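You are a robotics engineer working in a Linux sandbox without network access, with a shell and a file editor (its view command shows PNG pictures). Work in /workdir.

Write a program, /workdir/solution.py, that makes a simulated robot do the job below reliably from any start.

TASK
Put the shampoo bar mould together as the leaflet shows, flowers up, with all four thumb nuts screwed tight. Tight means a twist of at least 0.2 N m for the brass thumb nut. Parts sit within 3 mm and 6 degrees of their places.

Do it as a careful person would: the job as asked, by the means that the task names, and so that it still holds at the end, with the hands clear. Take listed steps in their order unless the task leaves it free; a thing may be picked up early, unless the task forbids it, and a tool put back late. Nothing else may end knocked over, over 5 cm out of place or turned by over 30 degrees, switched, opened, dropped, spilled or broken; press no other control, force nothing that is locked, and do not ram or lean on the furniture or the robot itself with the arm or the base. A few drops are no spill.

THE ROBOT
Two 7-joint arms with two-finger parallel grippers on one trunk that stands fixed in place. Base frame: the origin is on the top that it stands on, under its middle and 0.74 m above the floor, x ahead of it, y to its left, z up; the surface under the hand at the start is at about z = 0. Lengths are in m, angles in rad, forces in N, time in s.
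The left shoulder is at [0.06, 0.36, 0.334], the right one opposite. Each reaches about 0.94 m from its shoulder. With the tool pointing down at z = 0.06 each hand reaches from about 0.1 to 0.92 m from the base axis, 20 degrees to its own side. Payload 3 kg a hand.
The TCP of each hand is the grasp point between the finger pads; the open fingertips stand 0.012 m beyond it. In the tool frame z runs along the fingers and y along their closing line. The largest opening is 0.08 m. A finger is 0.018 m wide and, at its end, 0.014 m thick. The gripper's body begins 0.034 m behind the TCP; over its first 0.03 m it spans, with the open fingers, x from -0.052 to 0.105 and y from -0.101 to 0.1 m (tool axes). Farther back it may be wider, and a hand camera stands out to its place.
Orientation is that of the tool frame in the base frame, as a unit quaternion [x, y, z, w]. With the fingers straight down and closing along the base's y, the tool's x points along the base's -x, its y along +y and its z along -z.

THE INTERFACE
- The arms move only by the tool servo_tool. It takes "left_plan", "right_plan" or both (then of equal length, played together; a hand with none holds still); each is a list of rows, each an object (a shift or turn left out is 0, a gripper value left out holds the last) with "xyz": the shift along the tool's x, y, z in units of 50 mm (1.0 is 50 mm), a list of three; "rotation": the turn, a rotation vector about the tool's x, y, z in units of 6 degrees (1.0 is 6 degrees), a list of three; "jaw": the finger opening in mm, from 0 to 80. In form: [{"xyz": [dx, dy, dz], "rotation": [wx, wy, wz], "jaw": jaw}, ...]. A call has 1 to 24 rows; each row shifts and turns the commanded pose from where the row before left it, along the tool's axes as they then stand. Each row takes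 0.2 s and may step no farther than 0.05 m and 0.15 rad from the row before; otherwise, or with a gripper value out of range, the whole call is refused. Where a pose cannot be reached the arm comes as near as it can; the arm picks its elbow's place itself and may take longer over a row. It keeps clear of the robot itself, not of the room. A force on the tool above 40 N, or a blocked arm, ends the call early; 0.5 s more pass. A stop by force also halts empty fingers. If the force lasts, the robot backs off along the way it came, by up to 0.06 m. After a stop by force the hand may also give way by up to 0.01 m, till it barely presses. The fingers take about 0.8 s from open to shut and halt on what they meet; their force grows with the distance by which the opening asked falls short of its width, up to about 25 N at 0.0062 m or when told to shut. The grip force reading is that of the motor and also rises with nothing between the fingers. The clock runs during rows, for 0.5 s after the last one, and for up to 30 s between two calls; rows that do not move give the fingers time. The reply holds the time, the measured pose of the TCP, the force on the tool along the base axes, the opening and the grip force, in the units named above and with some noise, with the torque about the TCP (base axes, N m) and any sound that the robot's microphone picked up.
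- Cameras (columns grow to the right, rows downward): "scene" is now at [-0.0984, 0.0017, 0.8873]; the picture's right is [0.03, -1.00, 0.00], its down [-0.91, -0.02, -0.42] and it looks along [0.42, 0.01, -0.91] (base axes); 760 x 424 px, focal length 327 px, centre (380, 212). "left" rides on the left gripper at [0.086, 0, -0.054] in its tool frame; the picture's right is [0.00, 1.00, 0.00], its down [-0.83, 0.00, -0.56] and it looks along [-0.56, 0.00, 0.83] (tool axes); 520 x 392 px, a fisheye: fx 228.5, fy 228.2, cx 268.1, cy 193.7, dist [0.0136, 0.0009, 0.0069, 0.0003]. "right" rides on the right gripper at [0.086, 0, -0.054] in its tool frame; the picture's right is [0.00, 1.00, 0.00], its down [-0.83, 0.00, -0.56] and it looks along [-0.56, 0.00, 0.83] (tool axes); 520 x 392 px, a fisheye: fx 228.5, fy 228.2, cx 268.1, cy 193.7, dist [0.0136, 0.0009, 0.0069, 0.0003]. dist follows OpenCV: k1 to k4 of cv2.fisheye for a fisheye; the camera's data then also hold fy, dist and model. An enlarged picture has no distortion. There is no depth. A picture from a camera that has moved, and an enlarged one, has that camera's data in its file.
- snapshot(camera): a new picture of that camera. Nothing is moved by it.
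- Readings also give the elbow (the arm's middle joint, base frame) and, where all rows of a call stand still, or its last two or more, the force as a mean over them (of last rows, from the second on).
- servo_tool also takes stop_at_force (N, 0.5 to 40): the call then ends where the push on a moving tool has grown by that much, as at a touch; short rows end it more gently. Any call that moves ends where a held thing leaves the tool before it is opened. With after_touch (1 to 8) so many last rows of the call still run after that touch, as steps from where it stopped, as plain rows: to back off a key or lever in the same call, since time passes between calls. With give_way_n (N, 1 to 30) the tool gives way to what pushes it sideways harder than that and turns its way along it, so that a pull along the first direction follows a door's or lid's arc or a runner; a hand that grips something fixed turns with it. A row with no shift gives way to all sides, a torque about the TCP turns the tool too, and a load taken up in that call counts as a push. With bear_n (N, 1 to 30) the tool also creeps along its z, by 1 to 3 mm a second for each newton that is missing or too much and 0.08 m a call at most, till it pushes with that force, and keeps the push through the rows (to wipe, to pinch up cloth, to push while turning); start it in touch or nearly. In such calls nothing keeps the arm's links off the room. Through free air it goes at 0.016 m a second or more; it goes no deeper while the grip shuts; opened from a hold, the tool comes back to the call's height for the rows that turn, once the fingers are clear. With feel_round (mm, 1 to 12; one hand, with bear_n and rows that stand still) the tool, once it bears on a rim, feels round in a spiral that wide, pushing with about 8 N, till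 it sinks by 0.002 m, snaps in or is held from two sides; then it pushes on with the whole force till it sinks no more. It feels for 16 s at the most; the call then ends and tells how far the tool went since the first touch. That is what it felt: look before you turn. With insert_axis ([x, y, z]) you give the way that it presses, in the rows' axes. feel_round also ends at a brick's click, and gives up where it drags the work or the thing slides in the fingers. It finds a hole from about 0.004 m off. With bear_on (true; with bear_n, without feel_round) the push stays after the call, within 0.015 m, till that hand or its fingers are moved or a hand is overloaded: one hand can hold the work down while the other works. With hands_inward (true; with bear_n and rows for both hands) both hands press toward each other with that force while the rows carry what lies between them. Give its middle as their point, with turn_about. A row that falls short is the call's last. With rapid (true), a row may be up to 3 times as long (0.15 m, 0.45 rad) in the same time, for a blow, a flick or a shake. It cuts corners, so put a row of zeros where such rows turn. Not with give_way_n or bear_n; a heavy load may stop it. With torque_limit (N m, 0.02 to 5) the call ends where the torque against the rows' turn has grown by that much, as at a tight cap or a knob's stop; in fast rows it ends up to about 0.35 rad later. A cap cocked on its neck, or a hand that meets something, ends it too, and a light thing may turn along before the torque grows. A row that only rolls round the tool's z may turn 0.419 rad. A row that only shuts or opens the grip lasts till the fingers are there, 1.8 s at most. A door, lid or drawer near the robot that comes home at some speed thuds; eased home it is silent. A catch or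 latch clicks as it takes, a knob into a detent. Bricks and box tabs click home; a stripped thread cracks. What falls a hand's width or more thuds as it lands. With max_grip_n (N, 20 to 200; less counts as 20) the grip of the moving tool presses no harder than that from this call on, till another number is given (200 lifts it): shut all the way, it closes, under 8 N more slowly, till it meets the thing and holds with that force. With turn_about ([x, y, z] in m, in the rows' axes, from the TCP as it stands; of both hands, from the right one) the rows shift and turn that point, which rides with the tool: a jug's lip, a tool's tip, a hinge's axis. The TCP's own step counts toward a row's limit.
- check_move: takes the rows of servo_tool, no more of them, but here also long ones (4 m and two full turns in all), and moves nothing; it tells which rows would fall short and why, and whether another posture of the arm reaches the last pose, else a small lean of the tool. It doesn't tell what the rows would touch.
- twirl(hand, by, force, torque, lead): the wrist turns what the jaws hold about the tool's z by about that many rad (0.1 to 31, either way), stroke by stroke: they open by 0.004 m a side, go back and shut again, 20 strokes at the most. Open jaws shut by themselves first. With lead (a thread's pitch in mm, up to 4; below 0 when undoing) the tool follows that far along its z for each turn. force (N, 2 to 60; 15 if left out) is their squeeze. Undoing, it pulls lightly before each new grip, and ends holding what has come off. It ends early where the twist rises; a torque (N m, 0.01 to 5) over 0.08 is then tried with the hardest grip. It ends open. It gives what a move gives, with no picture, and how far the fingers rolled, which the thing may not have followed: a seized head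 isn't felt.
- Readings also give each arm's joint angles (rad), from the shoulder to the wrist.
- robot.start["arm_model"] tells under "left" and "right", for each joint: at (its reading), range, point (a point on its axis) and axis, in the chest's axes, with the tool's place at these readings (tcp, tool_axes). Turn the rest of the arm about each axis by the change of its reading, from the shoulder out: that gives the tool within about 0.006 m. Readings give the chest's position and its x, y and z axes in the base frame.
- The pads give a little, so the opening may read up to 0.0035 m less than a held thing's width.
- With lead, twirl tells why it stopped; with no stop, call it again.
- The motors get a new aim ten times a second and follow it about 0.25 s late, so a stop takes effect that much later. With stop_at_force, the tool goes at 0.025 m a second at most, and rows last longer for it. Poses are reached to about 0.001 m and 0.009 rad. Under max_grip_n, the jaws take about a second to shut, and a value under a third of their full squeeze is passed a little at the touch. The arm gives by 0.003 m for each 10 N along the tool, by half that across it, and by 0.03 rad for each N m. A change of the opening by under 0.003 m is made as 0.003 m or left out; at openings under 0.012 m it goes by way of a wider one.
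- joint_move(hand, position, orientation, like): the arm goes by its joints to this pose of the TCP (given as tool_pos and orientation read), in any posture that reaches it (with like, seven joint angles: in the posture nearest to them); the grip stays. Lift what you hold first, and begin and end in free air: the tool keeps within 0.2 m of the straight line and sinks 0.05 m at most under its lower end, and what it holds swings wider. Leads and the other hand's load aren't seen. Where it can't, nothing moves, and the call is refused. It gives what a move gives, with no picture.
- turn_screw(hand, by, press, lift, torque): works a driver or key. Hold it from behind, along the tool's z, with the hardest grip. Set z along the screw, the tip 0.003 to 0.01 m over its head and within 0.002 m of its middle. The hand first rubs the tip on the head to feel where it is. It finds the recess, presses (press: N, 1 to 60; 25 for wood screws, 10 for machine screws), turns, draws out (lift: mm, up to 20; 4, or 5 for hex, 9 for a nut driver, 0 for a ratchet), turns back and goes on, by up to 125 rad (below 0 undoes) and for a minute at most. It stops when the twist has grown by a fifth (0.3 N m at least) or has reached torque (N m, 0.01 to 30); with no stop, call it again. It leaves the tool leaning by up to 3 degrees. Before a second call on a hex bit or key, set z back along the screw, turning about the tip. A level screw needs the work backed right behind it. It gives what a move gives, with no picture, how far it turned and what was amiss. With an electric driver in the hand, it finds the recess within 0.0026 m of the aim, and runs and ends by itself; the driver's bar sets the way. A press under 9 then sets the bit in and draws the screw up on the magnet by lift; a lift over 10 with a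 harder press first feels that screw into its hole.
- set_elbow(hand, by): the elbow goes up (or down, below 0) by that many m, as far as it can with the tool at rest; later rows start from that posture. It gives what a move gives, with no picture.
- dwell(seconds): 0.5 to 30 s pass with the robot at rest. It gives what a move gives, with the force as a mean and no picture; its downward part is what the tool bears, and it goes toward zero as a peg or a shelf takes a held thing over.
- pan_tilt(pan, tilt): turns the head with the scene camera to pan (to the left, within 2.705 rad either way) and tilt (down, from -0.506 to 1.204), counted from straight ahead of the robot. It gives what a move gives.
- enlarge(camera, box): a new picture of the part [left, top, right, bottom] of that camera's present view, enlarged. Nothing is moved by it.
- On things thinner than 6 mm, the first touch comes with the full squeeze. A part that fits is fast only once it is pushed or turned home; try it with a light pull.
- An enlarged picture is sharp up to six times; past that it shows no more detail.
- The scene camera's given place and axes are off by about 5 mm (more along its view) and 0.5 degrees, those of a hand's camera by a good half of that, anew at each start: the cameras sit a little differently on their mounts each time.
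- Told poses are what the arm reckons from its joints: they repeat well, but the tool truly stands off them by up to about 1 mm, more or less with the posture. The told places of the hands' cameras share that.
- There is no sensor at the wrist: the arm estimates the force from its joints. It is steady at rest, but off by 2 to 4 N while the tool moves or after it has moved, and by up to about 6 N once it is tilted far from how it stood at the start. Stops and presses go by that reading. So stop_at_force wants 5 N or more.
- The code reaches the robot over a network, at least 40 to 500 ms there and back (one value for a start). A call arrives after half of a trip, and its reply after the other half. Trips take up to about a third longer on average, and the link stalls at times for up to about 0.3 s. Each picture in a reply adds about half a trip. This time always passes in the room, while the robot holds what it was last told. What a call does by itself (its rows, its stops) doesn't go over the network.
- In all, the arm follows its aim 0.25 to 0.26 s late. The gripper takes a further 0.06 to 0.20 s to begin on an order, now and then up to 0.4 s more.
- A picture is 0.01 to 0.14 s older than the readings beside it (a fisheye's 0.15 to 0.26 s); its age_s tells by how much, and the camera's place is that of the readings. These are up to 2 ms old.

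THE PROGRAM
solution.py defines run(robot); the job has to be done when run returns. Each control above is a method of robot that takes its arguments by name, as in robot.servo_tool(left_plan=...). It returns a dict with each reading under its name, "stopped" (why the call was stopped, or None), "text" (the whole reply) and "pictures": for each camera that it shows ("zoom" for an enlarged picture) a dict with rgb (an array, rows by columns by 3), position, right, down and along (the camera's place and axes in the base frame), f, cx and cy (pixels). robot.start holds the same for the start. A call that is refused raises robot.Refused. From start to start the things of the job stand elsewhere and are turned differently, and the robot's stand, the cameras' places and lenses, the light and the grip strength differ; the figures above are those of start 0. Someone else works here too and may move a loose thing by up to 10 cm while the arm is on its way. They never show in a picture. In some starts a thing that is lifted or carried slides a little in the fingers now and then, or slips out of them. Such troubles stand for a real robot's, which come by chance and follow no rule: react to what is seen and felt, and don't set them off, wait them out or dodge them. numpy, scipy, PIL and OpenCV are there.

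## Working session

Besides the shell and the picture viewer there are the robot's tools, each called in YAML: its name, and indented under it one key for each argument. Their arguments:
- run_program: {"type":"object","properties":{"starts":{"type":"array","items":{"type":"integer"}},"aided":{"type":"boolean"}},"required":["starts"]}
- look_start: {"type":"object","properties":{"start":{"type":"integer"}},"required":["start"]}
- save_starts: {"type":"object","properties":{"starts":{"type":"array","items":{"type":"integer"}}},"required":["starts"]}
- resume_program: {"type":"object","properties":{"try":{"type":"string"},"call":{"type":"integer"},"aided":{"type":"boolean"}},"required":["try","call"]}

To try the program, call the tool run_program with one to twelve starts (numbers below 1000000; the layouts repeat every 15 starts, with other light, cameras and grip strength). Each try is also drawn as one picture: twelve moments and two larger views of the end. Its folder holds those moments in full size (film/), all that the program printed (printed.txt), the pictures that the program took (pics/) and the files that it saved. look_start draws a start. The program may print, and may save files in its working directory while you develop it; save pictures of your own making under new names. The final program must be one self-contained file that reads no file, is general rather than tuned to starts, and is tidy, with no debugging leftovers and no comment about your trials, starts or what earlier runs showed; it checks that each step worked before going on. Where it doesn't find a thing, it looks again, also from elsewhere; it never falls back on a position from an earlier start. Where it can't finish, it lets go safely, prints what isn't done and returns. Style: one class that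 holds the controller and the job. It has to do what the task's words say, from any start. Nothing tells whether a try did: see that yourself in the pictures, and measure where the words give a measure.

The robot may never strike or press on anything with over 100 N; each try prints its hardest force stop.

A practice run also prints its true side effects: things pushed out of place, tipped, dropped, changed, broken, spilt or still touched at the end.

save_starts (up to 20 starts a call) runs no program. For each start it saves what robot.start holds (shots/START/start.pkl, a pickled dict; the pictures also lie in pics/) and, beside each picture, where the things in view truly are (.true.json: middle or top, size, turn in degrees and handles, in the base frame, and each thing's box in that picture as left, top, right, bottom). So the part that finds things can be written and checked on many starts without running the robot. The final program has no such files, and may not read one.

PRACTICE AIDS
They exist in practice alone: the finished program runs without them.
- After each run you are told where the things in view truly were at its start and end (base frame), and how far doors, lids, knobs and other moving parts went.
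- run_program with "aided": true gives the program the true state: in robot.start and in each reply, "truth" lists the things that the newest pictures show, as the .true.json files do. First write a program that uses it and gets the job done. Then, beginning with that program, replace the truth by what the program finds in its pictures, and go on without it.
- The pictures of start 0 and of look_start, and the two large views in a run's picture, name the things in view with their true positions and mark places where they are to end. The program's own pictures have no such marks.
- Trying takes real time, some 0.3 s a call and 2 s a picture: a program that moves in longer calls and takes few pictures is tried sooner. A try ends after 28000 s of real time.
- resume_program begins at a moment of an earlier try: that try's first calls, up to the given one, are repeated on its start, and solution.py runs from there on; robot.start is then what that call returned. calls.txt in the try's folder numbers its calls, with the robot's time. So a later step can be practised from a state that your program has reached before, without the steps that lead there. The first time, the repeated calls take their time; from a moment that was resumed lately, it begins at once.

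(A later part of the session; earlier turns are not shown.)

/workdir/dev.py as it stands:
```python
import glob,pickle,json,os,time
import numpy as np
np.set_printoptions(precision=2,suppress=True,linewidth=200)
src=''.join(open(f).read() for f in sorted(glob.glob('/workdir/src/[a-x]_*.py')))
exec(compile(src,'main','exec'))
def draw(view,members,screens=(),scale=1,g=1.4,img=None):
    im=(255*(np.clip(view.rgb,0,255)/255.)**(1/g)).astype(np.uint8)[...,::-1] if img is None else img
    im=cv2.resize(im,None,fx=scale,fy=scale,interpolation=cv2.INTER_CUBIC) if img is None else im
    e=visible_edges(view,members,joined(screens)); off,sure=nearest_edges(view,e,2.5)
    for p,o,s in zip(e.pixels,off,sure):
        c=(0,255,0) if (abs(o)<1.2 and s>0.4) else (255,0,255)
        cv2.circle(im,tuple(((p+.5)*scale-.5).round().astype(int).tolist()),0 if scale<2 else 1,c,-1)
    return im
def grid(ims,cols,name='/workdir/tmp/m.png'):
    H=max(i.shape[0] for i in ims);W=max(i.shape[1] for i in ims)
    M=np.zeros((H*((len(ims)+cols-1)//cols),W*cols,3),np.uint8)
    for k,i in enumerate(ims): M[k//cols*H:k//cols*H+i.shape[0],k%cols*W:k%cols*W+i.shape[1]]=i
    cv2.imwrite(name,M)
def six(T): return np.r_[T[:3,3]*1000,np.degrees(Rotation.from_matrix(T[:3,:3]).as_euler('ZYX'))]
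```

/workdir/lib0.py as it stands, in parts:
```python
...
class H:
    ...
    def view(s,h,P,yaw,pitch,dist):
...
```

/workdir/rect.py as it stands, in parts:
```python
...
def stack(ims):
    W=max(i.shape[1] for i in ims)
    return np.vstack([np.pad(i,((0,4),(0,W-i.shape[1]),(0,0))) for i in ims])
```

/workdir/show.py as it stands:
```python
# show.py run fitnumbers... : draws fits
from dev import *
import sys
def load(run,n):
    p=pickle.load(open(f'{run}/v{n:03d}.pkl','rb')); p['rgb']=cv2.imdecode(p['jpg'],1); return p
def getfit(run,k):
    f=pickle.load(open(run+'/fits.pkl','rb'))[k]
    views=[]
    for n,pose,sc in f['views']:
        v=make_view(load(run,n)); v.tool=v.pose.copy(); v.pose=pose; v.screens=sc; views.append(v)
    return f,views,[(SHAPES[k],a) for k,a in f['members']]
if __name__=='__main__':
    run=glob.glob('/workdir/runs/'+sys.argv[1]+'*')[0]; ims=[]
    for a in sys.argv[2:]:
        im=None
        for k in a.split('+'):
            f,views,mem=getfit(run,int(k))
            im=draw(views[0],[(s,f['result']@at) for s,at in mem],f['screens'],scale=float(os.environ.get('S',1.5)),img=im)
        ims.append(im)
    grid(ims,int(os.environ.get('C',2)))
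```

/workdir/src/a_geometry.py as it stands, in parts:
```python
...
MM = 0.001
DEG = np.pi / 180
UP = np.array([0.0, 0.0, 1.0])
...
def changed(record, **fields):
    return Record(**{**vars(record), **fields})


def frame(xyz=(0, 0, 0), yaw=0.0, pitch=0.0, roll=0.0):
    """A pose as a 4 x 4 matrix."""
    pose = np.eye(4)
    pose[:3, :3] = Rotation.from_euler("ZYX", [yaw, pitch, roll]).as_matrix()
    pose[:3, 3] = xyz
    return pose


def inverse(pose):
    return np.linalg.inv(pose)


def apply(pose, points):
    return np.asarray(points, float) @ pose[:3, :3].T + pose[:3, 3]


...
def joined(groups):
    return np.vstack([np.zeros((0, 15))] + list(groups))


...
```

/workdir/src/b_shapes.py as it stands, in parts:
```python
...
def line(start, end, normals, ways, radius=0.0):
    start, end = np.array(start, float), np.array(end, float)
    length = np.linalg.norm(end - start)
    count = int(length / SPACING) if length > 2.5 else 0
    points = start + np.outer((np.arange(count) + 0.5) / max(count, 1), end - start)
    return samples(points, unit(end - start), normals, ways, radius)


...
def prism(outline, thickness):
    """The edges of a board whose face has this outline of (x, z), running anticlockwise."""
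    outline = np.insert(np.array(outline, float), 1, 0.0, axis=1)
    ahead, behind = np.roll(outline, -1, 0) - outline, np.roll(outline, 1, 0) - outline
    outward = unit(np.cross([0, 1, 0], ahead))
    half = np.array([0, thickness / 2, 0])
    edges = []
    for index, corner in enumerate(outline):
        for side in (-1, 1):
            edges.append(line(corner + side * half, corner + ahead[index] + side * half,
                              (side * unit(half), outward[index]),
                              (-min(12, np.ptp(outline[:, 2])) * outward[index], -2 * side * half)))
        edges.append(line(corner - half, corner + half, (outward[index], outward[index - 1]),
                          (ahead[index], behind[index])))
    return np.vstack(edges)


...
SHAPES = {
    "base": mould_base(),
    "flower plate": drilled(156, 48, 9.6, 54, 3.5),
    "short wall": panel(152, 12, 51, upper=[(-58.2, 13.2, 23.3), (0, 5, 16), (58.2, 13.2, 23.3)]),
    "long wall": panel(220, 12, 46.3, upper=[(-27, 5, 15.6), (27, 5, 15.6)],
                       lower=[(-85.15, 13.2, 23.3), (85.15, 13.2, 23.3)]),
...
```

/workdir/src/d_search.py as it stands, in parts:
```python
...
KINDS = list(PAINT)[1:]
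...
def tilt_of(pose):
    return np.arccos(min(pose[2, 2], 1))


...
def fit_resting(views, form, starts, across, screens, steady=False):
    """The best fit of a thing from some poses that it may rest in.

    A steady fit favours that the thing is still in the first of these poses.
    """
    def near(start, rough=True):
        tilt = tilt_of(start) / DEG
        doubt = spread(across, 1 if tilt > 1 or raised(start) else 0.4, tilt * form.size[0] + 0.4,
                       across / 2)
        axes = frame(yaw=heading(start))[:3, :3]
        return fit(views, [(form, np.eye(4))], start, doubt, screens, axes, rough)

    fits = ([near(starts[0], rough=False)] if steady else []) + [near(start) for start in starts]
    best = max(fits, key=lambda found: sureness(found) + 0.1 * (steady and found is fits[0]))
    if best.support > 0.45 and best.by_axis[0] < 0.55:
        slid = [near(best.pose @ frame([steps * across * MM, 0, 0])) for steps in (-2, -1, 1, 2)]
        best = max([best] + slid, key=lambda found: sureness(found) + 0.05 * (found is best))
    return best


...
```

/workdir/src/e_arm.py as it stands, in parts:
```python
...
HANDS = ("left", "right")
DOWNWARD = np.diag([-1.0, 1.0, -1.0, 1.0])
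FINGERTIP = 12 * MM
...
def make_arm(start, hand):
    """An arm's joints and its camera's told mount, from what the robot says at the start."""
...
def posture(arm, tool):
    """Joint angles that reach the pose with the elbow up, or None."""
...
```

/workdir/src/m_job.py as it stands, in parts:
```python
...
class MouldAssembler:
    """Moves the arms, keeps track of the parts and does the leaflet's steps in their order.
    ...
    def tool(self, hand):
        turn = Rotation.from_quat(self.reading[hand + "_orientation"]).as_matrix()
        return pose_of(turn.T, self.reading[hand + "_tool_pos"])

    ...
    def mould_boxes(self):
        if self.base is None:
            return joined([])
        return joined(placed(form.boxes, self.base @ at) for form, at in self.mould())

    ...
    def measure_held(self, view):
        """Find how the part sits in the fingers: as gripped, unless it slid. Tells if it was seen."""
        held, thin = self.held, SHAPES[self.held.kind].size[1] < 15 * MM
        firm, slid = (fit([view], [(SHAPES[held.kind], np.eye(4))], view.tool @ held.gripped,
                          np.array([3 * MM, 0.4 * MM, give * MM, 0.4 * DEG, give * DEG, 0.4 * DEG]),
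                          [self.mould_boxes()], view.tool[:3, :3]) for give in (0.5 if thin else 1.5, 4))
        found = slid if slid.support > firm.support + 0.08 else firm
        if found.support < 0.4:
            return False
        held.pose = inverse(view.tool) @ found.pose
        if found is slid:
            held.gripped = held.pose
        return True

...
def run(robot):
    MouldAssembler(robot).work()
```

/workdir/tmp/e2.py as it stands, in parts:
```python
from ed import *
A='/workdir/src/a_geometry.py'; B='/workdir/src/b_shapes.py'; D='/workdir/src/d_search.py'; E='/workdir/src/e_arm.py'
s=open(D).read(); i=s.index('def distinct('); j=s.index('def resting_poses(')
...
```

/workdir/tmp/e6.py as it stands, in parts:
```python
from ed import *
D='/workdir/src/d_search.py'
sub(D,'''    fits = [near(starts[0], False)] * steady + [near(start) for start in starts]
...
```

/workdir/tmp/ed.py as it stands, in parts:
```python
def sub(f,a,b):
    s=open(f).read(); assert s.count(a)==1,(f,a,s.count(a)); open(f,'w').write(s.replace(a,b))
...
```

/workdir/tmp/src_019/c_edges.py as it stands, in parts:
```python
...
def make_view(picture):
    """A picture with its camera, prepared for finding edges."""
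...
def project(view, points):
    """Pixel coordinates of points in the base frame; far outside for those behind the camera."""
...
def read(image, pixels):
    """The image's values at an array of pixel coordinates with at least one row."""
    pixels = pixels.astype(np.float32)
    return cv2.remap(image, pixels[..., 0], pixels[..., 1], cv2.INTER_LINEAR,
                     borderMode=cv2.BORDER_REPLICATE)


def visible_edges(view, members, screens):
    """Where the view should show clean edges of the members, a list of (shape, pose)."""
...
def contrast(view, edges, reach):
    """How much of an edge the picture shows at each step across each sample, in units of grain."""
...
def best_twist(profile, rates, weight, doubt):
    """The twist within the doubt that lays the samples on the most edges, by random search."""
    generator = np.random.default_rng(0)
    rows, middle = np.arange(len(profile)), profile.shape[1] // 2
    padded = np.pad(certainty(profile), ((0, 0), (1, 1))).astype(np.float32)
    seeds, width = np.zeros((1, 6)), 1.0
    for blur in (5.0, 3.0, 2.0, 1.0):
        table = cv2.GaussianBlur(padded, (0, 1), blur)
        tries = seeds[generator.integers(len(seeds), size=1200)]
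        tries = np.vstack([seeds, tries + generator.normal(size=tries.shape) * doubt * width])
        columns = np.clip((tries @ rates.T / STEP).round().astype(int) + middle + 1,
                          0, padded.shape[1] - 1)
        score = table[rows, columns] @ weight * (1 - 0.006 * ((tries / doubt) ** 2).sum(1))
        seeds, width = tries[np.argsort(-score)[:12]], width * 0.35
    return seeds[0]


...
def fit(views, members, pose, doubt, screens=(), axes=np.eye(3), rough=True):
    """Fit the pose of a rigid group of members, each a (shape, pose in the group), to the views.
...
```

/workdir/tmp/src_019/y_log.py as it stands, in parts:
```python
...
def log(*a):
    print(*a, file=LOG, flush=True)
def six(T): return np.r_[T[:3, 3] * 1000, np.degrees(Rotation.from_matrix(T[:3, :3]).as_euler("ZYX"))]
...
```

```bash
cd /workdir; export PYTHONPATH=$PYTHONPATH:.:tmp; cat > tmp/crop.py <<'E'
# crop.py run:fit[:x0,y0,x1,y1] ... raw crop beside the overlay
from show import *
ims=[]
for a in sys.argv[1:]:
    r,k,*b=a.split(':'); run=glob.glob('/workdir/runs/'+r+'*')[0]
    f,views,mem=getfit(run,int(k)); s=float(os.environ.get('S',2.5))
    x0,y0,x1,y1=[int(int(t)*s) for t in (b[0] if b else '230,20,310,300').split(',')]
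    im=draw(views[0],[(sh,f['result']@at) for sh,at in mem],f['screens'],scale=s)
    raw=cv2.resize((255*(load(run,views[0].number if hasattr(views[0],'number') and 0 else f['views'][0][0])['rgb']/255.)**(1/1.4)).astype(np.uint8)[...,::-1].copy(),None,fx=s,fy=s,interpolation=cv2.INTER_CUBIC)
    c=np.hstack([raw[y0:y1,x0:x1],im[y0:y1,x0:x1]]); cv2.putText(c,a.split(':')[1],(5,20),0,0.7,(0,255,255),2); ims.append(c)
grid(ims,int(os.environ.get('C',4)))
E
C=5 python tmp/crop.py 022_start163:261:240,20,296,290 022_start163:263:240,20,296,290 022_start163:156:240,20,296,290 022_start163:202:240,20,296,290 022_start158:194:240,20,296,290
```

```text
(no output)
```

View /workdir/tmp/m.png

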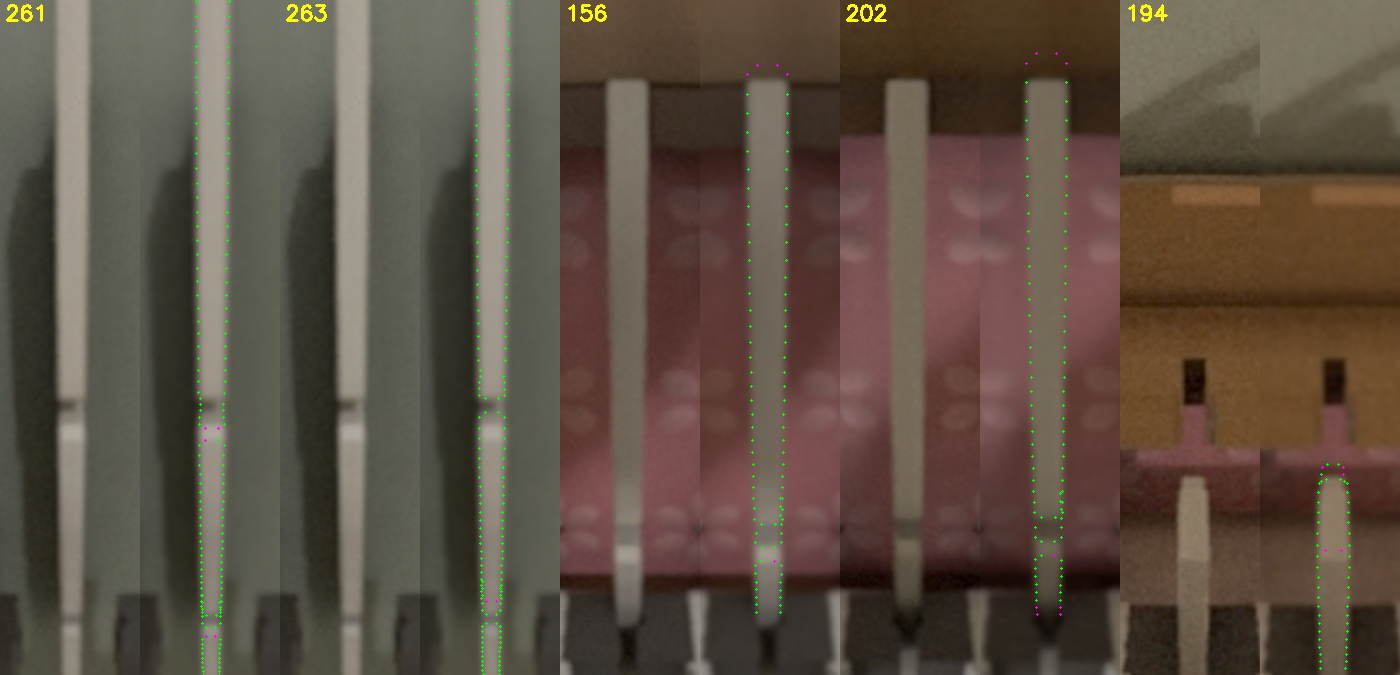

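```bash
cd /workdir; cat dev.py | head -60; cat tmp/ed.py; nproc; cp -r src tmp/src_022
```

```text
import glob,pickle,json,os,time
import numpy as np
np.set_printoptions(precision=2,suppress=True,linewidth=200)
src=''.join(open(f).read() for f in sorted(glob.glob('/workdir/src/[a-x]_*.py')))
exec(compile(src,'main','exec'))
def draw(view,members,screens=(),scale=1,g=1.4,img=None):
    im=(255*(np.clip(view.rgb,0,255)/255.)**(1/g)).astype(np.uint8)[...,::-1] if img is None else img
    im=cv2.resize(im,None,fx=scale,fy=scale,interpolation=cv2.INTER_CUBIC) if img is None else im
    e=visible_edges(view,members,joined(screens)); off,sure=nearest_edges(view,e,2.5)
    for p,o,s in zip(e.pixels,off,sure):
        c=(0,255,0) if (abs(o)<1.2 and s>0.4) else (255,0,255)
        cv2.circle(im,tuple(((p+.5)*scale-.5).round().astype(int).tolist()),0 if scale<2 else 1,c,-1)
    return im
def grid(ims,cols,name='/workdir/tmp/m.png'):
    H=max(i.shape[0] for i in ims);W=max(i.shape[1] for i in ims)
    M=np.zeros((H*((len(ims)+cols-1)//cols),W*cols,3),np.uint8)
    for k,i in enumerate(ims): M[k//cols*H:k//cols*H+i.shape[0],k%cols*W:k%cols*W+i.shape[1]]=i
    cv2.imwrite(name,M)
def six(T): return np.r_[T[:3,3]*1000,np.degrees(Rotation.from_matrix(T[:3,:3]).as_euler('ZYX'))]
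def sub(f,a,b):
    s=open(f).read(); assert s.count(a)==1,(f,a,s.count(a)); open(f,'w').write(s.replace(a,b))
M='/workdir/src/m_job.py'
2
```

```bash
cd /workdir; export PYTHONPATH=$PYTHONPATH:.:tmp; cat > tmp/bh.py <<'E'
# benchmark of measure_held on logged views
from show import *
import re, multiprocessing as mp
NAMES = {"mould base": "base", "brass thumb nut": "thumb nut"}
def cases(run):
    L=open(run+'/log.txt').read().split('\n'); F=pickle.load(open(run+'/fits.pkl','rb')); out=[]; last=None; first=None
    for l in L:
        if l.startswith('TAKE'): out.append([])
        m=re.match(r'\s+fit#(\d+) v(\d+) measure_held',l)
        if m and m.group(2)!=last and int(m.group(1))<len(F): last=m.group(2); out[-1].append(F[int(m.group(1))])
    return [c for c in out if c]
def one(run):
    rows=[]
    for seq in cases(run):
        kind=seq[0]['members'][0][0]
        if not any(k in kind for k in sys.argv[1].split(',')): continue
        held=None
        for f in seq:
            n,pose,sc=f['views'][0]; p=load(run,n); v=make_view(p); v.pose=pose; v.screens=sc
            v.tool=np.eye(4); v.tool[:3,:3]=f['axes']; v.tool[:3,3]=sc[6,:3]+0.072*f['axes'][:,2]
            if held is None:
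                g=inverse(v.tool)@f['pose']; held=Record(kind=kind,pose=g,gripped=g,hand='left')
            job=MouldAssembler.__new__(MouldAssembler); job.held=held; job.mould_boxes=lambda: f['screens'][0]
            ok=job.measure_held(v); P=v.tool@held.pose
            c=apply(P,SHAPES[kind].middle); th=[x for x in p['truth'] or [] if NAMES.get(x['name'],x['name'])==kind]
            if not th: continue
            x=min(th,key=lambda x:np.linalg.norm(c-x['centre']))
            if x['tilt']>60: continue
            e=(x['centre']-c)@v.tool[:3,:3]*1000
            rows.append((run[-12:],n,kind,ok,*e,x['tilt'],tilt_of(P)/DEG))
    return rows
if __name__=='__main__':
    runs=sorted(glob.glob('/workdir/runs/022*')+glob.glob('/workdir/runs/019*'))
    with mp.Pool(2) as p: R=sum(p.map(one,runs),[])
    for kind in KINDS:
        r=[x for x in R if x[2]==kind]
        if not r: continue
        E=np.array([[x[4],x[5],x[6],x[7]-x[8]] for x in r])
        print('%-14s n %3d unseen %d mean %s rms %s  >2mm(x) %d  >2.5mm(z) %d  >2.5deg %d'%(kind,len(r),sum(not x[3] for x in r),E.mean(0),np.sqrt((E**2).mean(0)),(abs(E[:,0])>2).sum(),(abs(E[:,2])>2.5).sum(),(abs(E[:,3])>2.5).sum()))
    if len(sys.argv)>2:
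        for x in R:
            if abs(x[4])>2 or abs(x[6])>2.5 or abs(x[7]-x[8])>2.5: print(*x[:4],np.array(x[4:]).round(1))
E
time OMP_NUM_THREADS=1 OPENBLAS_NUM_THREADS=1 python tmp/bh.py div,wall,plate,bar,nut
```

```text
flower plate   n 117 unseen 0 mean [-0.47  0.44  0.24 -0.07] rms [0.66 0.71 0.44 0.33]  >2mm(x) 0  >2.5mm(z) 0  >2.5deg 0
short wall     n 126 unseen 0 mean [ 0.17  0.37 -0.45 -0.19] rms [0.49 0.59 0.63 0.37]  >2mm(x) 0  >2.5mm(z) 0  >2.5deg 0
long wall      n 110 unseen 0 mean [-0.2   0.34  0.01 -0.17] rms [0.68 0.6  0.42 0.34]  >2mm(x) 0  >2.5mm(z) 0  >2.5deg 0
thumb nut      n 211 unseen 0 mean [-0.21  0.42  0.08  0.06] rms [1.41 0.61 1.12 1.64]  >2mm(x) 10  >2.5mm(z) 5  >2.5deg 8
clamp bar      n 107 unseen 0 mean [-0.19  0.38 -0.41  0.12] rms [0.5  0.57 0.63 1.06]  >2mm(x) 0  >2.5mm(z) 0  >2.5deg 4
long divider   n 135 unseen 0 mean [-0.77  0.25  0.27  0.85] rms [1.44 0.8  0.91 2.23]  >2mm(x) 20  >2.5mm(z) 4  >2.5deg 14
short divider  n 188 unseen 0 mean [-0.64  0.54 -0.34  0.38] rms [1.29 0.68 0.95 1.57]  >2mm(x) 32  >2.5mm(z) 7  >2.5deg 14
real	0m54.244s
user	1m24.775s
sys	0m4.850s
```

```bash
cd /workdir; export PYTHONPATH=$PYTHONPATH:.:tmp; export OMP_NUM_THREADS=1 OPENBLAS_NUM_THREADS=1; python - <<'E'
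from ed import *
sub('src/c_edges.py','''    seeds, width = np.zeros((1, 6)), 1.0
    for blur in (5.0, 3.0, 2.0, 1.0):
        table = cv2.GaussianBlur(padded, (0, 1), blur)
        tries = seeds[generator.integers(len(seeds), size=1200)]
        tries = np.vstack([seeds, tries + generator.normal(size=tries.shape) * doubt * width])
''','''    scans = np.vstack([np.diag(doubt) * share for share in np.linspace(-2, 2, 60)])
    seeds, width = np.zeros((1, 6)), 1.0
    for blur in (5.0, 3.0, 2.0, 1.0):
        table = cv2.GaussianBlur(padded, (0, 1), blur)
        tries = seeds[generator.integers(len(seeds), size=1000)]
        tries = np.vstack([seeds, seeds[0] + scans, tries + generator.normal(size=tries.shape) * doubt * width])
''')
E
python tmp/bh.py div
python - <<'E'
from ed import *
sub('src/b_shapes.py','''        edges.append(line(corner - half, corner + half, (outward[index], outward[index - 1]),
                          (ahead[index], behind[index])))
''','''        telling = thickness < 6 and abs(corner[0]) == outline[:, 0].max()
        edges += [line(corner - half, corner + half, (outward[index], outward[index - 1]),
                       (ahead[index], behind[index]))] * (4 if telling else 1)
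''')
E
python tmp/bh.py div
```

```text
long divider   n 135 unseen 0 mean [-0.77  0.25  0.27  0.85] rms [1.44 0.8  0.91 2.23]  >2mm(x) 21  >2.5mm(z) 4  >2.5deg 14
short divider  n 188 unseen 0 mean [-0.49  0.54 -0.38  0.35] rms [1.22 0.68 1.02 1.59]  >2mm(x) 26  >2.5mm(z) 8  >2.5deg 14
long divider   n 135 unseen 0 mean [-0.65  0.25  0.25  0.85] rms [1.27 0.79 0.91 2.24]  >2mm(x) 15  >2.5mm(z) 5  >2.5deg 14
short divider  n 188 unseen 0 mean [-0.98  0.55  1.01 -1.56] rms [2.26 0.69 4.17 4.9 ]  >2mm(x) 34  >2.5mm(z) 18  >2.5deg 17
```

```bash
cd /workdir; export PYTHONPATH=$PYTHONPATH:.:tmp; export OMP_NUM_THREADS=1 OPENBLAS_NUM_THREADS=1; python tmp/bh.py div v | head -70; python - <<'E'
from show import *
run='/workdir/runs/022_start163'
f,views,mem=getfit(run,156); v=views[0]
r=fit(views,mem,f['pose'],f['doubt'],f['screens'],f['axes']); print(six(r.pose),six(f['pose']),r.support)
e=visible_edges(v,[(mem[0][0],f['pose'])],joined(f['screens']))
loc=apply(inverse(f['pose']),e.points)*1000
cross=np.abs(e.normal[:,1])>0.7
pr=contrast(v,e,12)
for l,p,w,q in zip(loc[cross],e.pixels[cross],e.weight[cross],pr[cross]): print(l.round(1),p.round(0),round(w,2),q[::2].round(0).astype(int))
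E
```

```text
long divider   n 135 unseen 0 mean [-0.65  0.25  0.25  0.85] rms [1.27 0.79 0.91 2.24]  >2mm(x) 15  >2.5mm(z) 5  >2.5deg 14
short divider  n 188 unseen 0 mean [-0.98  0.55  1.01 -1.56] rms [2.26 0.69 4.17 4.9 ]  >2mm(x) 34  >2.5mm(z) 18  >2.5deg 17
019_start138 73 short divider True [-2.3  0.7  0.5  0.   0.2]
019_start144 130 short divider True [-3.4  0.3 -0.   0.   0.2]
019_start144 131 short divider True [-3.6  0.   0.2  1.   0.3]
019_start144 132 short divider True [-2.6  0.1  1.   1.   0.2]
019_start144 133 short divider True [-4.1  0.4  0.3  1.   0.4]
019_start144 136 short divider True [-2.4  0.2  0.9  1.   0.1]
019_start144 137 short divider True [-2.6  0.3  0.1  1.   0.3]
019_start144 139 short divider True [-2.6  0.9  0.8  1.   0.1]
019_start144 163 short divider True [ 3.   0.  -2.1  0.   0.4]
019_start144 165 short divider True [ 0.5  0.8 -2.5  0.   0.3]
022_start157 72 long divider True [ 2.6 -0.   1.5  5.   3.2]
022_start157 73 long divider True [-2.8  0.2  0.8  2.   0.2]
022_start157 74 long divider True [-2.8  0.1  0.8  1.   0.6]
022_start157 78 short divider True [-2.8  1.6  0.7  1.   0.3]
022_start158 60 short divider True [-3.3  0.4  0.2  0.   0.2]
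022_start158 61 short divider True [-2.4  0.6  0.8  0.   0.1]
022_start158 63 short divider True [-2.6  0.7  1.6  3.   2.3]
022_start158 65 short divider True [-2.1  0.7  1.3  1.   0.8]
022_start158 66 short divider True [-3.5  0.5  5.2  3.  13.9]
022_start158 67 short divider True [-4.   0.6 13.3  2.  21.4]
022_start158 68 short divider True [-6.5  0.8 10.9  3.  15.5]
022_start158 69 short divider True [-5.3  0.1 15.7  3.  22.2]
022_start158 70 short divider True [-6.2  0.1 15.   4.  21.6]
022_start158 75 short divider True [-5.6  1.  15.   4.  22.3]
022_start158 76 short divider True [-5.5  0.9 14.8  4.  22.3]
022_start158 77 short divider True [-6.3  0.1 14.4  5.  22.2]
022_start158 78 short divider True [-6.5  0.  15.   5.  22.3]
022_start158 79 short divider True [-5.9  0.4 14.3  6.  22.3]
022_start158 80 short divider True [-5.9  0.1 14.5  6.  22.3]
022_start158 81 short divider True [-6.2  0.8 14.3  6.  22.3]
022_start158 82 short divider True [-6.4  0.6 14.   6.  22.3]
022_start158 83 short divider True [-6.4  0.6 13.4  8.  22.3]
022_start158 84 short divider True [-6.1  0.1 12.9  8.  22.3]
022_start158 85 short divider True [-6.3  0.7 13.1  8.  22.3]
022_start158 90 short divider True [-3.4  0.4 12.9  8.  21.9]
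022_start158 104 short divider True [-2.   0.6  1.   0.   0.3]
022_start159 110 short divider True [-7.3  0.2  0.8  1.   2.4]
022_start159 111 short divider True [-12.3   0.7   0.7   0.    1.8]
022_start163 68 long divider True [-0.2 -0.3  3.1  0.   1. ]
022_start163 69 long divider True [-0.4 -0.6  2.7  1.   0.3]
022_start163 70 long divider True [-1.7 -0.8  1.7  5.   0.9]
022_start163 71 long divider True [-1.5 -0.3  2.2  5.   0.5]
022_start163 72 long divider True [-3.9 -1.2  3.  12.   1.7]
022_start163 73 long divider True [-4.  -1.5  3.  11.   0.4]
022_start163 74 long divider True [-2.6 -1.4  2.5  8.   1.4]
022_start163 75 long divider True [-2.  -0.9  2.2  9.   3.5]
022_start163 76 long divider True [-1.9 -1.2  2.4  6.   0.4]
022_start163 77 long divider True [-1.9 -2.   1.8  8.   1.5]
022_start163 78 long divider True [-2.2 -0.6  1.3  8.   0.4]
022_start163 79 long divider True [-3.  -1.2  2.3 12.   1.2]
022_start163 84 long divider True [-0.6 -0.2 -2.2 11.   6.6]
022_start163 88 long divider True [-2.2  0.7  1.3  0.   0.2]
022_start163 97 long divider True [-5.8  0.4  0.8  0.   0.2]
022_start163 102 long divider True [-4.5  0.9  0.9  0.   0.7]
022_start163 106 long divider True [-2.9  0.8  0.9  0.   0.4]
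022_start163 107 long divider True [-3.5  0.5 -1.   6.   2.9]
022_start163 112 long divider True [-2.8  0.3 -0.6  3.   0.2]
022_start163 113 long divider True [-2.3  0.5 -0.8  3.   0.1]
[312.63 120.4   80.4  153.74  -0.15  -0.17] [312.69 120.63  80.5  153.75  -0.03  -0.02] 0.8821801926763054
[91.  -1.  45.8] [272.  51.] 1.0 [ 0  0  0  0  0  0  0  1  1  1  1  9 17 17 10  1  0  0  0  0  0  0  0  0  0]
[91.   1.  45.8] [264.  51.] 1.0 [ 0  0  1  0  0  1  1  2  2  1  2 11 23 25 16  6  1  0  0  0  0  0  0  0  0]
[91.  -1.  45.8] [272.  51.] 1.0 [ 0  0  0  0  0  0  0  1  1  1  1  9 17 17 10  1  0  0  0  0  0  0  0  0  0]
[91.   1.  45.8] [264.  51.] 1.0 [ 0  0  1  0  0  1  1  2  2  1  2 11 23 25 16  6  1  0  0  0  0  0  0  0  0]
[91.  -1.  45.8] [272.  51.] 1.0 [ 0  0  0  0  0  0  0  1  1  1  1  9 17 17 10  1  0  0  0  0  0  0  0  0  0]
[91.   1.  45.8] [264.  51.] 1.0 [ 0  0  1  0  0  1  1  2  2  1  2 11 23 25 16  6  1  0  0  0  0  0  0  0  0]
[91.  -1.  45.8] [272.  51.] 1.0 [ 0  0  0  0  0  0  0  1  1  1  1  9 17 17 10  1  0  0  0  0  0  0  0  0  0]
[91.   1.  45.8] [264.  51.] 1.0 [ 0  0  1  0  0  1  1  2  2  1  2 11 23 25 16  6  1  0  0  0  0  0  0  0  0]
[31.  -1.  45.8] [270. 232.] 1.0 [0 0 0 0 0 0 0 0 0 1 0 0 0 0 0 0 0 0 3 0 0 0 0 0 0]
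[31.   1.  45.8] [265. 232.] 1.0 [ 0  0  0  0  0  1  1  0  4  7  7  3  0  0  0  0  3 11 20 18  8  1  0  4 10]
[24.5 -1.  44.3] [270. 241.] 1.0 [2 0 0 0 0 0 0 0 2 4 0 0 0 0 0 0 0 0 0 0 0 0 0 0 0]
[24.5  1.  44.3] [265. 241.] 1.0 [ 8  7  3  0  0  0  0  5 13 20 16  7  1  1  6 11 12 10  5  1  0  1  2  2  2]
[23.  -1.  45.8] [270. 246.] 1.0 [0 0 0 3 3 0 0 0 0 0 0 0 0 0 0 0 0 0 0 0 0 0 0 0 0]
[23.   1.  45.8] [265. 246.] 1.0 [ 0  1  8 17 20 13  4  0  3  8 12 12  8  4  1  0  1  2  3  2  2  1  0  0  0]
```

```bash
cd /workdir; export PYTHONPATH=$PYTHONPATH:.:tmp; export OMP_NUM_THREADS=1 OPENBLAS_NUM_THREADS=1; cat > tmp/bg.py <<'E'
from bh import *
rows=[]
for run in sorted(glob.glob('/workdir/runs/022*')+glob.glob('/workdir/runs/019*')):
    for seq in cases(run):
        kind=seq[0]['members'][0][0]; f=seq[0]; n=f['views'][0][0]
        p=pickle.load(open(f'{run}/v{n:03d}.pkl','rb')); P=f['pose']
        c=apply(P,SHAPES[kind].middle); th=[x for x in p['truth'] or [] if NAMES.get(x['name'],x['name'])==kind]
        if not th: continue
        x=min(th,key=lambda x:np.linalg.norm(c-x['centre']))
        e=(x['centre']-c)@f['axes']*1000
        rows.append((run[-12:],n,kind,*e,x['tilt'],tilt_of(P)/DEG))
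for kind in KINDS:
    r=[x for x in rows if x[2]==kind and x[6]<60]; E=np.array([[x[3],x[4],x[5],x[6]-x[7]] for x in r])
    print(kind,len(r),'median',np.median(E,0),'mad',np.median(abs(E-np.median(E,0)),0)*1.5)
    for x in r:
        if abs(x[3])>1.8 or abs(x[5])>1.8 or abs(x[6]-x[7])>1.8: print('    ',*x[:2],np.array(x[3:]).round(1))
E
python tmp/bg.py
```

```text
flower plate 40 median [-0.5   0.06  0.4  -0.14] mad [0.4  0.51 0.75 0.15]
     022_start161 31 [-0.5 -0.2  4.8  3.   0.1]
short wall 36 median [-0.11 -0.03 -0.6  -0.18] mad [0.7  0.42 0.59 0.12]
     019_start141 29 [-2.3 -1.  -1.2  0.   0.2]
     019_start144 41 [-0.9  0.3  3.4  3.   0.1]
long wall 38 median [-0.36 -0.02 -0.05 -0.16] mad [0.67 0.4  0.46 0.06]
     019_start139 41 [-2.3 -0.2  0.8  0.   0.2]
thumb nut 73 median [-0.27 -0.01  0.1  -0.14] mad [0.78 0.51 0.6  0.3 ]
     019_start139 157 [-1.9 -0.5 -0.2 10.   0.1]
     019_start141 122 [-1.8 -0.9  0.8  0.   0.2]
     022_start152 154 [-0.3  1.1 -0.4  7.   0. ]
     022_start157 115 [-0.6  1.   4.6  0.   0.3]
     022_start157 163 [ 2.2  0.3 -0.5 11.  21.7]
     022_start158 167 [ 0.8 -0.3 -2.5 18.   0. ]
     022_start159 139 [-0.9 -0.2  3.6  0.   0.1]
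     022_start160 85 [-0.3 -0.5  7.3  0.   0.2]
     022_start160 119 [-1.3  0.2  2.7  3.   0.1]
     022_start160 135 [ 1.5 -0.4 -2.8  0.   0.1]
     022_start162 88 [ 1.4 -0.1  8.2  0.   0.2]
     022_start162 100 [-0.7 -0.2  3.2  0.   0.5]
     022_start162 132 [-1.5  0.4  4.1  3.   0.1]
     022_start164 128 [ 2.  -0.2  0.1 16.  27.2]
clamp bar 34 median [-0.05  0.06 -0.16 -0.16] mad [0.57 0.43 0.68 0.19]
     019_start139 85 [0.2 0.4 0.3 7.  0.2]
     019_start141 95 [-0.2 -0.2 -0.9  3.   0.1]
     022_start156 95 [-0.  -0.2 -1.9  4.   0.1]
long divider 22 median [-0.54 -0.18  0.3   0.73] mad [0.46 0.68 0.74 0.15]
     022_start157 72 [-1.2 -0.3  6.1  5.   0. ]
     022_start163 88 [-5.4  0.4  1.3  0.   0.2]
     022_start163 97 [-7.   0.1  0.8  0.   0.3]
short divider 37 median [-0.19  0.05  0.09 -0.17] mad [0.62 0.37 0.51 0.12]
     019_start136 104 [0.1 0.  6.  0.  0.1]
     022_start159 110 [-2.2 -0.2 12.2  1.   0.3]
```

```bash
cd /workdir; export PYTHONPATH=$PYTHONPATH:.:tmp; export OMP_NUM_THREADS=1 OPENBLAS_NUM_THREADS=1; python - <<'E'
from ed import *
sub(M,'''        held, thin = self.held, SHAPES[self.held.kind].size[1] < 15 * MM
        firm, slid = (fit([view], [(SHAPES[held.kind], np.eye(4))], view.tool @ held.gripped,
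                          np.array([3 * MM, 0.4 * MM, give * MM, 0.4 * DEG, give * DEG, 0.4 * DEG]),
                          [self.mould_boxes()], view.tool[:3, :3]) for give in (0.5 if thin else 1.5, 4))
''','''        held, width = self.held, SHAPES[self.held.kind].size[1]
        form = changed(SHAPES[held.kind], middle=apply(inverse(held.gripped), FINGERTIP / 2 * UP))
        along = 1 * MM if width < 6 * MM else 2.5 * MM
        firm, slid = (fit([view], [(form, np.eye(4))], view.tool @ held.gripped,
                          np.array([along, 0.4 * MM, give * MM, 0.4 * DEG, give * DEG, 0.4 * DEG]),
                          [self.mould_boxes()], view.tool[:3, :3])
                      for give in (0.5 if width < 15 * MM else 1.5, 4))
''')
E
python tmp/bh.py div v | cut -c1-90
```

```text
long divider   n 135 unseen 0 mean [-0.71  0.29  0.31  0.79] rms [1.34 0.82 1.04 2.11]  >2
short divider  n 188 unseen 0 mean [-0.48  0.59  0.09 -0.12] rms [0.92 0.73 1.06 0.52]  >2
022_start157 73 long divider True [-2.1  0.2  0.4  2.   0.9]
022_start157 74 long divider True [-2.   0.2  0.3  1.   0.2]
022_start158 65 short divider True [-2.   0.8  1.3  1.   0.8]
022_start158 66 short divider True [-2.4  0.6 -0.   3.   1.6]
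022_start158 67 short divider True [-2.6  0.7  0.6  2.   0.7]
022_start158 68 short divider True [-2.1  0.8  2.5  3.   3.5]
022_start158 69 short divider True [-2.2  0.1  2.7  3.   3.1]
022_start158 70 short divider True [-2.9  0.1  1.9  4.   3.3]
022_start158 75 short divider True [-2.2  1.1  1.9  4.   3.5]
022_start158 76 short divider True [-1.7  1.1  3.   4.   5.4]
022_start158 77 short divider True [-2.2  0.4  2.7  5.   5.9]
022_start158 78 short divider True [-2.5  0.3  3.3  5.   5.8]
022_start158 80 short divider True [-1.9  0.3  2.8  6.   5.9]
022_start158 81 short divider True [-2.1  1.   4.2  6.   8.1]
022_start158 82 short divider True [-2.1  0.9  3.9  6.   7.9]
022_start158 83 short divider True [-2.1  1.   3.3  8.   8.5]
022_start158 84 short divider True [-1.8  0.4  2.7  8.   8.3]
022_start158 85 short divider True [-2.1  0.9  2.9  8.   8.4]
022_start158 90 short divider True [-2.3  0.6  2.7  8.   7.8]
022_start163 68 long divider True [-0.2 -0.2  3.1  0.   1. ]
022_start163 69 long divider True [-0.4 -0.6  2.7  1.   0.2]
022_start163 70 long divider True [-1.7 -0.8  1.7  5.   0.9]
022_start163 71 long divider True [-1.5 -0.3  2.2  5.   0.5]
022_start163 72 long divider True [-3.9 -1.2  3.  12.   1.8]
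022_start163 73 long divider True [-5.1 -1.4  3.1 11.   0.4]
022_start163 74 long divider True [-2.6 -1.4  2.5  8.   1.3]
022_start163 75 long divider True [-1.7 -0.8  3.2  9.   4.6]
022_start163 76 long divider True [-1.6 -1.2  3.4  6.   1.5]
022_start163 77 long divider True [-1.6 -2.   2.9  8.   2. ]
022_start163 78 long divider True [-1.9 -0.6  2.4  8.   1.4]
022_start163 79 long divider True [-2.7 -1.1  3.5 12.   1.7]
022_start163 84 long divider True [-0.4 -0.2  2.6 11.   9.2]
022_start163 88 long divider True [-5.2  0.7  1.3  0.   0.2]
022_start163 93 long divider True [-4.6  0.9  0.8  0.   0.5]
022_start163 97 long divider True [-6.1  0.5  0.9  0.   0.2]
022_start163 102 long divider True [-4.9  0.9  1.1  0.   0.5]
022_start163 106 long divider True [-2.   0.8  0.7  0.   0.3]
022_start163 107 long divider True [-2.5  0.5 -1.6  6.   3. ]
022_start163 112 long divider True [-2.2  0.3 -1.1  3.   0.3]
022_start163 113 long divider True [-1.7  0.5 -1.4  3.   0.2]
```

```bash
cd /workdir; export PYTHONPATH=$PYTHONPATH:.:tmp; export OMP_NUM_THREADS=1 OPENBLAS_NUM_THREADS=1; python - <<'E'
from ed import *
sub('src/d_search.py','''    if best.support > 0.45 and best.by_axis[0] < 0.55:
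''','''    if best.support > 0.45 and best.by_axis[0] < 0.55 and not (steady and best is fits[0]):
''')
E
python - <<'E'
from dev import *
st=pickle.load(open(sorted(glob.glob('shots/*/start.pkl'))[0],'rb'))
for h in HANDS:
    m=st['arm_model'][h]; print(h); print(np.array(m['range']).T); print(np.array(m['point']).T); print(np.array(m['axis']).T); print(m['at'],m['tcp'])
E
grep -h "robot itself\|out of reach" -r runs/*/log.txt | sed 's/^[^S|]*//' | cut -c1-330 | sort | uniq -c | sort -rn | head
```

```text
left
[[-2.86 -1.73 -2.86  0.1  -2.86 -0.58 -3.65]
 [ 2.86  1.73  2.86  3.04  2.86  3.12  2.08]]
[[0.06 0.06 0.1  0.17 0.52 0.52 0.6 ]
 [0.36 0.36 0.35 0.32 0.2  0.2  0.17]
 [0.   0.   0.31 0.3  0.17 0.17 0.06]]
[[ 0.    0.22 -0.12  0.33 -0.79  0.34 -0.  ]
 [ 0.    0.98  0.03  0.94  0.29  0.94  0.  ]
 [-1.    0.   -0.99 -0.01  0.54  0.    1.  ]]
[0.22009, 0.12008, 0.11833, 2.02161, -0.01693, 1.0006, 0.34697] [0.6034, 0.1709, -0.0408]
right
[[-2.86 -1.73 -2.86  0.1  -2.86 -0.58 -3.65]
 [ 2.86  1.73  2.86  3.04  2.86  3.12  2.08]]
[[ 0.06  0.06 -0.    0.08  0.41  0.41  0.5 ]
 [-0.36 -0.36 -0.37 -0.35 -0.27 -0.27 -0.25]
 [ 0.    0.    0.31  0.33  0.14  0.14  0.04]]
[[ 0.   -0.15 -0.2  -0.24  0.75 -0.22  0.  ]
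 [ 0.    0.99 -0.03  0.97  0.17  0.97  0.  ]
 [ 1.    0.    0.98 -0.02 -0.64  0.   -1.  ]]
[0.15237, -0.20036, 0.08884, 2.46859, 0.02321, 0.87266, 0.22445] [0.5001, -0.2512, -0.0645]
      4 | right hand out of reach, approached as far as the arm can: row 3 (row 3: the arm would meet the robot's body; short by 0.0 m and 0.419 rad)
      3 | right hand out of reach, approached as far as the arm can: row 3 (row 3: the arm would meet the robot's body; short by 0.005 m and 0.0 rad)
      2 | right hand out of reach, approached as far as the arm can: row 5 (row 5: the arm would meet the robot's body; short by 0.005 m and 0.0 rad)
      2 | right hand out of reach, approached as far as the arm can: row 2 (row 2: the arm would meet the robot's body; short by 0.004 m and 0.0 rad)
      2 | left hand out of reach, approached as far as the arm can: row 3 (row 3: the arm would meet the robot's body; short by 0.004 m and 0.0 rad)
      2 | left hand out of reach, approached as far as the arm can: row 1 (row 1: the arm would meet the robot's body; short by 0.005 m and 0.0 rad)
      1 | right hand out of reach, approached as far as the arm can: row 8 (row 8: the arm would meet the robot's body; short by 0.0 m and 0.384 rad)
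      1 | right hand out of reach, approached as far as the arm can: row 3 (row 3: the arm would meet the robot's body; short by 0.0 m and 0.105 rad)
      1 | left hand out of reach, approached as far as the arm can: row 4 (row 4: the arm would meet the robot's body; short by 0.004 m and 0.0 rad)
      1 | left hand out of reach, approached as far as the arm can: row 3 (row 3: the arm would meet the robot's body; short by 0.008 m and 0.0 rad)
```

```bash
cd /workdir; export PYTHONPATH=$PYTHONPATH:.:tmp; export OMP_NUM_THREADS=1 OPENBLAS_NUM_THREADS=1; cat > tmp/ho.py <<'E'
from dev import *
st=pickle.load(open(sorted(glob.glob('shots/*/start.pkl'))[0],'rb'))
arms={h:make_arm(st,h) for h in HANDS}
for wide in (0,1):
  for at in ((0.36,0,0.26),(0.33,0,0.26),(0.36,-0.08,0.26)):
    print(at,'wide' if wide else '')
    for h,a in arms.items():
        if wide: a.low[4],a.high[4]=-2.2,2.2
        for half in (45,90):
            out=[]
            for psi in (0,180) if half==45 else (0,45,90,135,180,225,270,315):
                T=frame(at,roll=-a.side*half*DEG)@frame(yaw=psi*DEG)@DOWNWARD
                q=[posture(a,T@frame([0,0,-b])) for b in (0,0.1)]
                out.append('%d:%s%s'%(psi,'-' if q[0] is None else q[0][[2,4,5,6]].round(1),'' if q[1] is not None else '!'))
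            print('  ',h[0],half,' '.join(out))
E
python tmp/ho.py
```

```text
(0.36, 0, 0.26) 
   l 45 0:- 180:-
   l 90 0:-! 45:-! 90:-! 135:-! 180:-! 225:-! 270:-! 315:-!
   r 45 0:- 180:-
   r 90 0:-! 45:-! 90:-! 135:-! 180:-! 225:-! 270:-! 315:-!
(0.33, 0, 0.26) 
   l 45 0:- 180:-
   l 90 0:-! 45:-! 90:-! 135:-! 180:-! 225:-! 270:-! 315:-!
   r 45 0:- 180:-
   r 90 0:-! 45:-! 90:-! 135:-! 180:-! 225:-! 270:-! 315:-!
(0.36, -0.08, 0.26) 
   l 45 0:- 180:-
   l 90 0:-! 45:-! 90:-! 135:-! 180:-! 225:-! 270:-! 315:-!
   r 45 0:- 180:-
   r 90 0:-! 45:-! 90:-! 135:-! 180:-! 225:-! 270:-! 315:-!
(0.36, 0, 0.26) wide
   l 45 0:[ 0.1  1.4  0.5 -0.4] 180:-
   l 90 0:[ 0.3  2.1  1.4 -1.2] 45:[ 0.3  2.1  1.4 -0.4] 90:[0.3 2.1 1.4 0.4] 135:-! 180:-! 225:-! 270:[ 0.3  2.1  1.4 -2.7] 315:[ 0.2  2.1  1.4 -2. ]
   r 45 0:[ 0.1  1.4  0.5 -0.4] 180:-
   r 90 0:[ 0.3  2.1  1.4 -1.2] 45:[ 0.2  2.1  1.4 -2. ] 90:[ 0.2  2.1  1.4 -2.7] 135:-! 180:-! 225:-! 270:-! 315:[ 0.3  2.1  1.4 -0.4]
(0.33, 0, 0.26) wide
   l 45 0:[ 0.1  1.5  0.5 -0.4] 180:-
   l 90 0:[ 0.2  2.1  1.4 -1.2] 45:[ 0.3  2.1  1.4 -0.4] 90:[0.3 2.1 1.4 0.4] 135:-! 180:-! 225:-! 270:[ 0.3  2.1  1.4 -2.8] 315:[ 0.2  2.1  1.4 -2. ]
   r 45 0:[ 0.1  1.5  0.5 -0.4] 180:-
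   r 90 0:[ 0.2  2.1  1.4 -1.2] 45:[ 0.2  2.1  1.4 -2. ] 90:[ 0.2  2.1  1.4 -2.8] 135:-! 180:-! 225:-! 270:-! 315:[ 0.3  2.1  1.4 -0.4]
(0.36, -0.08, 0.26) wide
   l 45 0:[ 0.2  1.5  0.4 -0.3] 180:[ 0.2  1.5  0.4 -3.5]
   l 90 0:- 45:- 90:- 135:-! 180:-! 225:-! 270:- 315:-
   r 45 0:[ 0.1  1.3  0.7 -0.4] 180:-
   r 90 0:[ 0.2  1.8  1.5 -1.2] 45:[ 0.1  1.8  1.5 -1.9] 90:[ 0.1  1.8  1.5 -2.7] 135:-! 180:-! 225:-! 270:- 315:[ 0.2  1.8  1.5 -0.4]
```

```bash
cd /workdir; export PYTHONPATH=$PYTHONPATH:.:tmp; export OMP_NUM_THREADS=1 OPENBLAS_NUM_THREADS=1; python - <<'E'
from show import *
import re
ims=[]
for run in sorted(glob.glob('/workdir/runs/022*')):
    L=open(run+'/log.txt').read().split('\n')
    ks=[int(re.search(r'fit#(\d+)',L[i+5 if 0 else j]).group(1)) for i,l in enumerate(L) if l.startswith('TAKE flower') for j in [next((j for j in range(i,i+9) if 'measure_loose flower' in L[j]),None)] if j]
    for k in (ks[0],ks[-1]):
        f,views,mem=getfit(run,k)
        g=np.stack(np.meshgrid(np.arange(-80,80,0.5),np.arange(-26,26,0.5),[9.6]),-1)[:,:,0]*MM
        im=read(views[0].rgb,project(views[0],apply(f['result'],g)))
        im=np.clip(im/np.median(im[...,0])*170,0,255).astype(np.uint8)[...,::-1].copy()
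        cv2.putText(im,'%s %d %.2f'%(run[-3:],k,views[0].grain),(5,12),0,0.4,(0,255,255),1); ims.append(im)
grid(ims,4)
E
```

```text
(no output)
```

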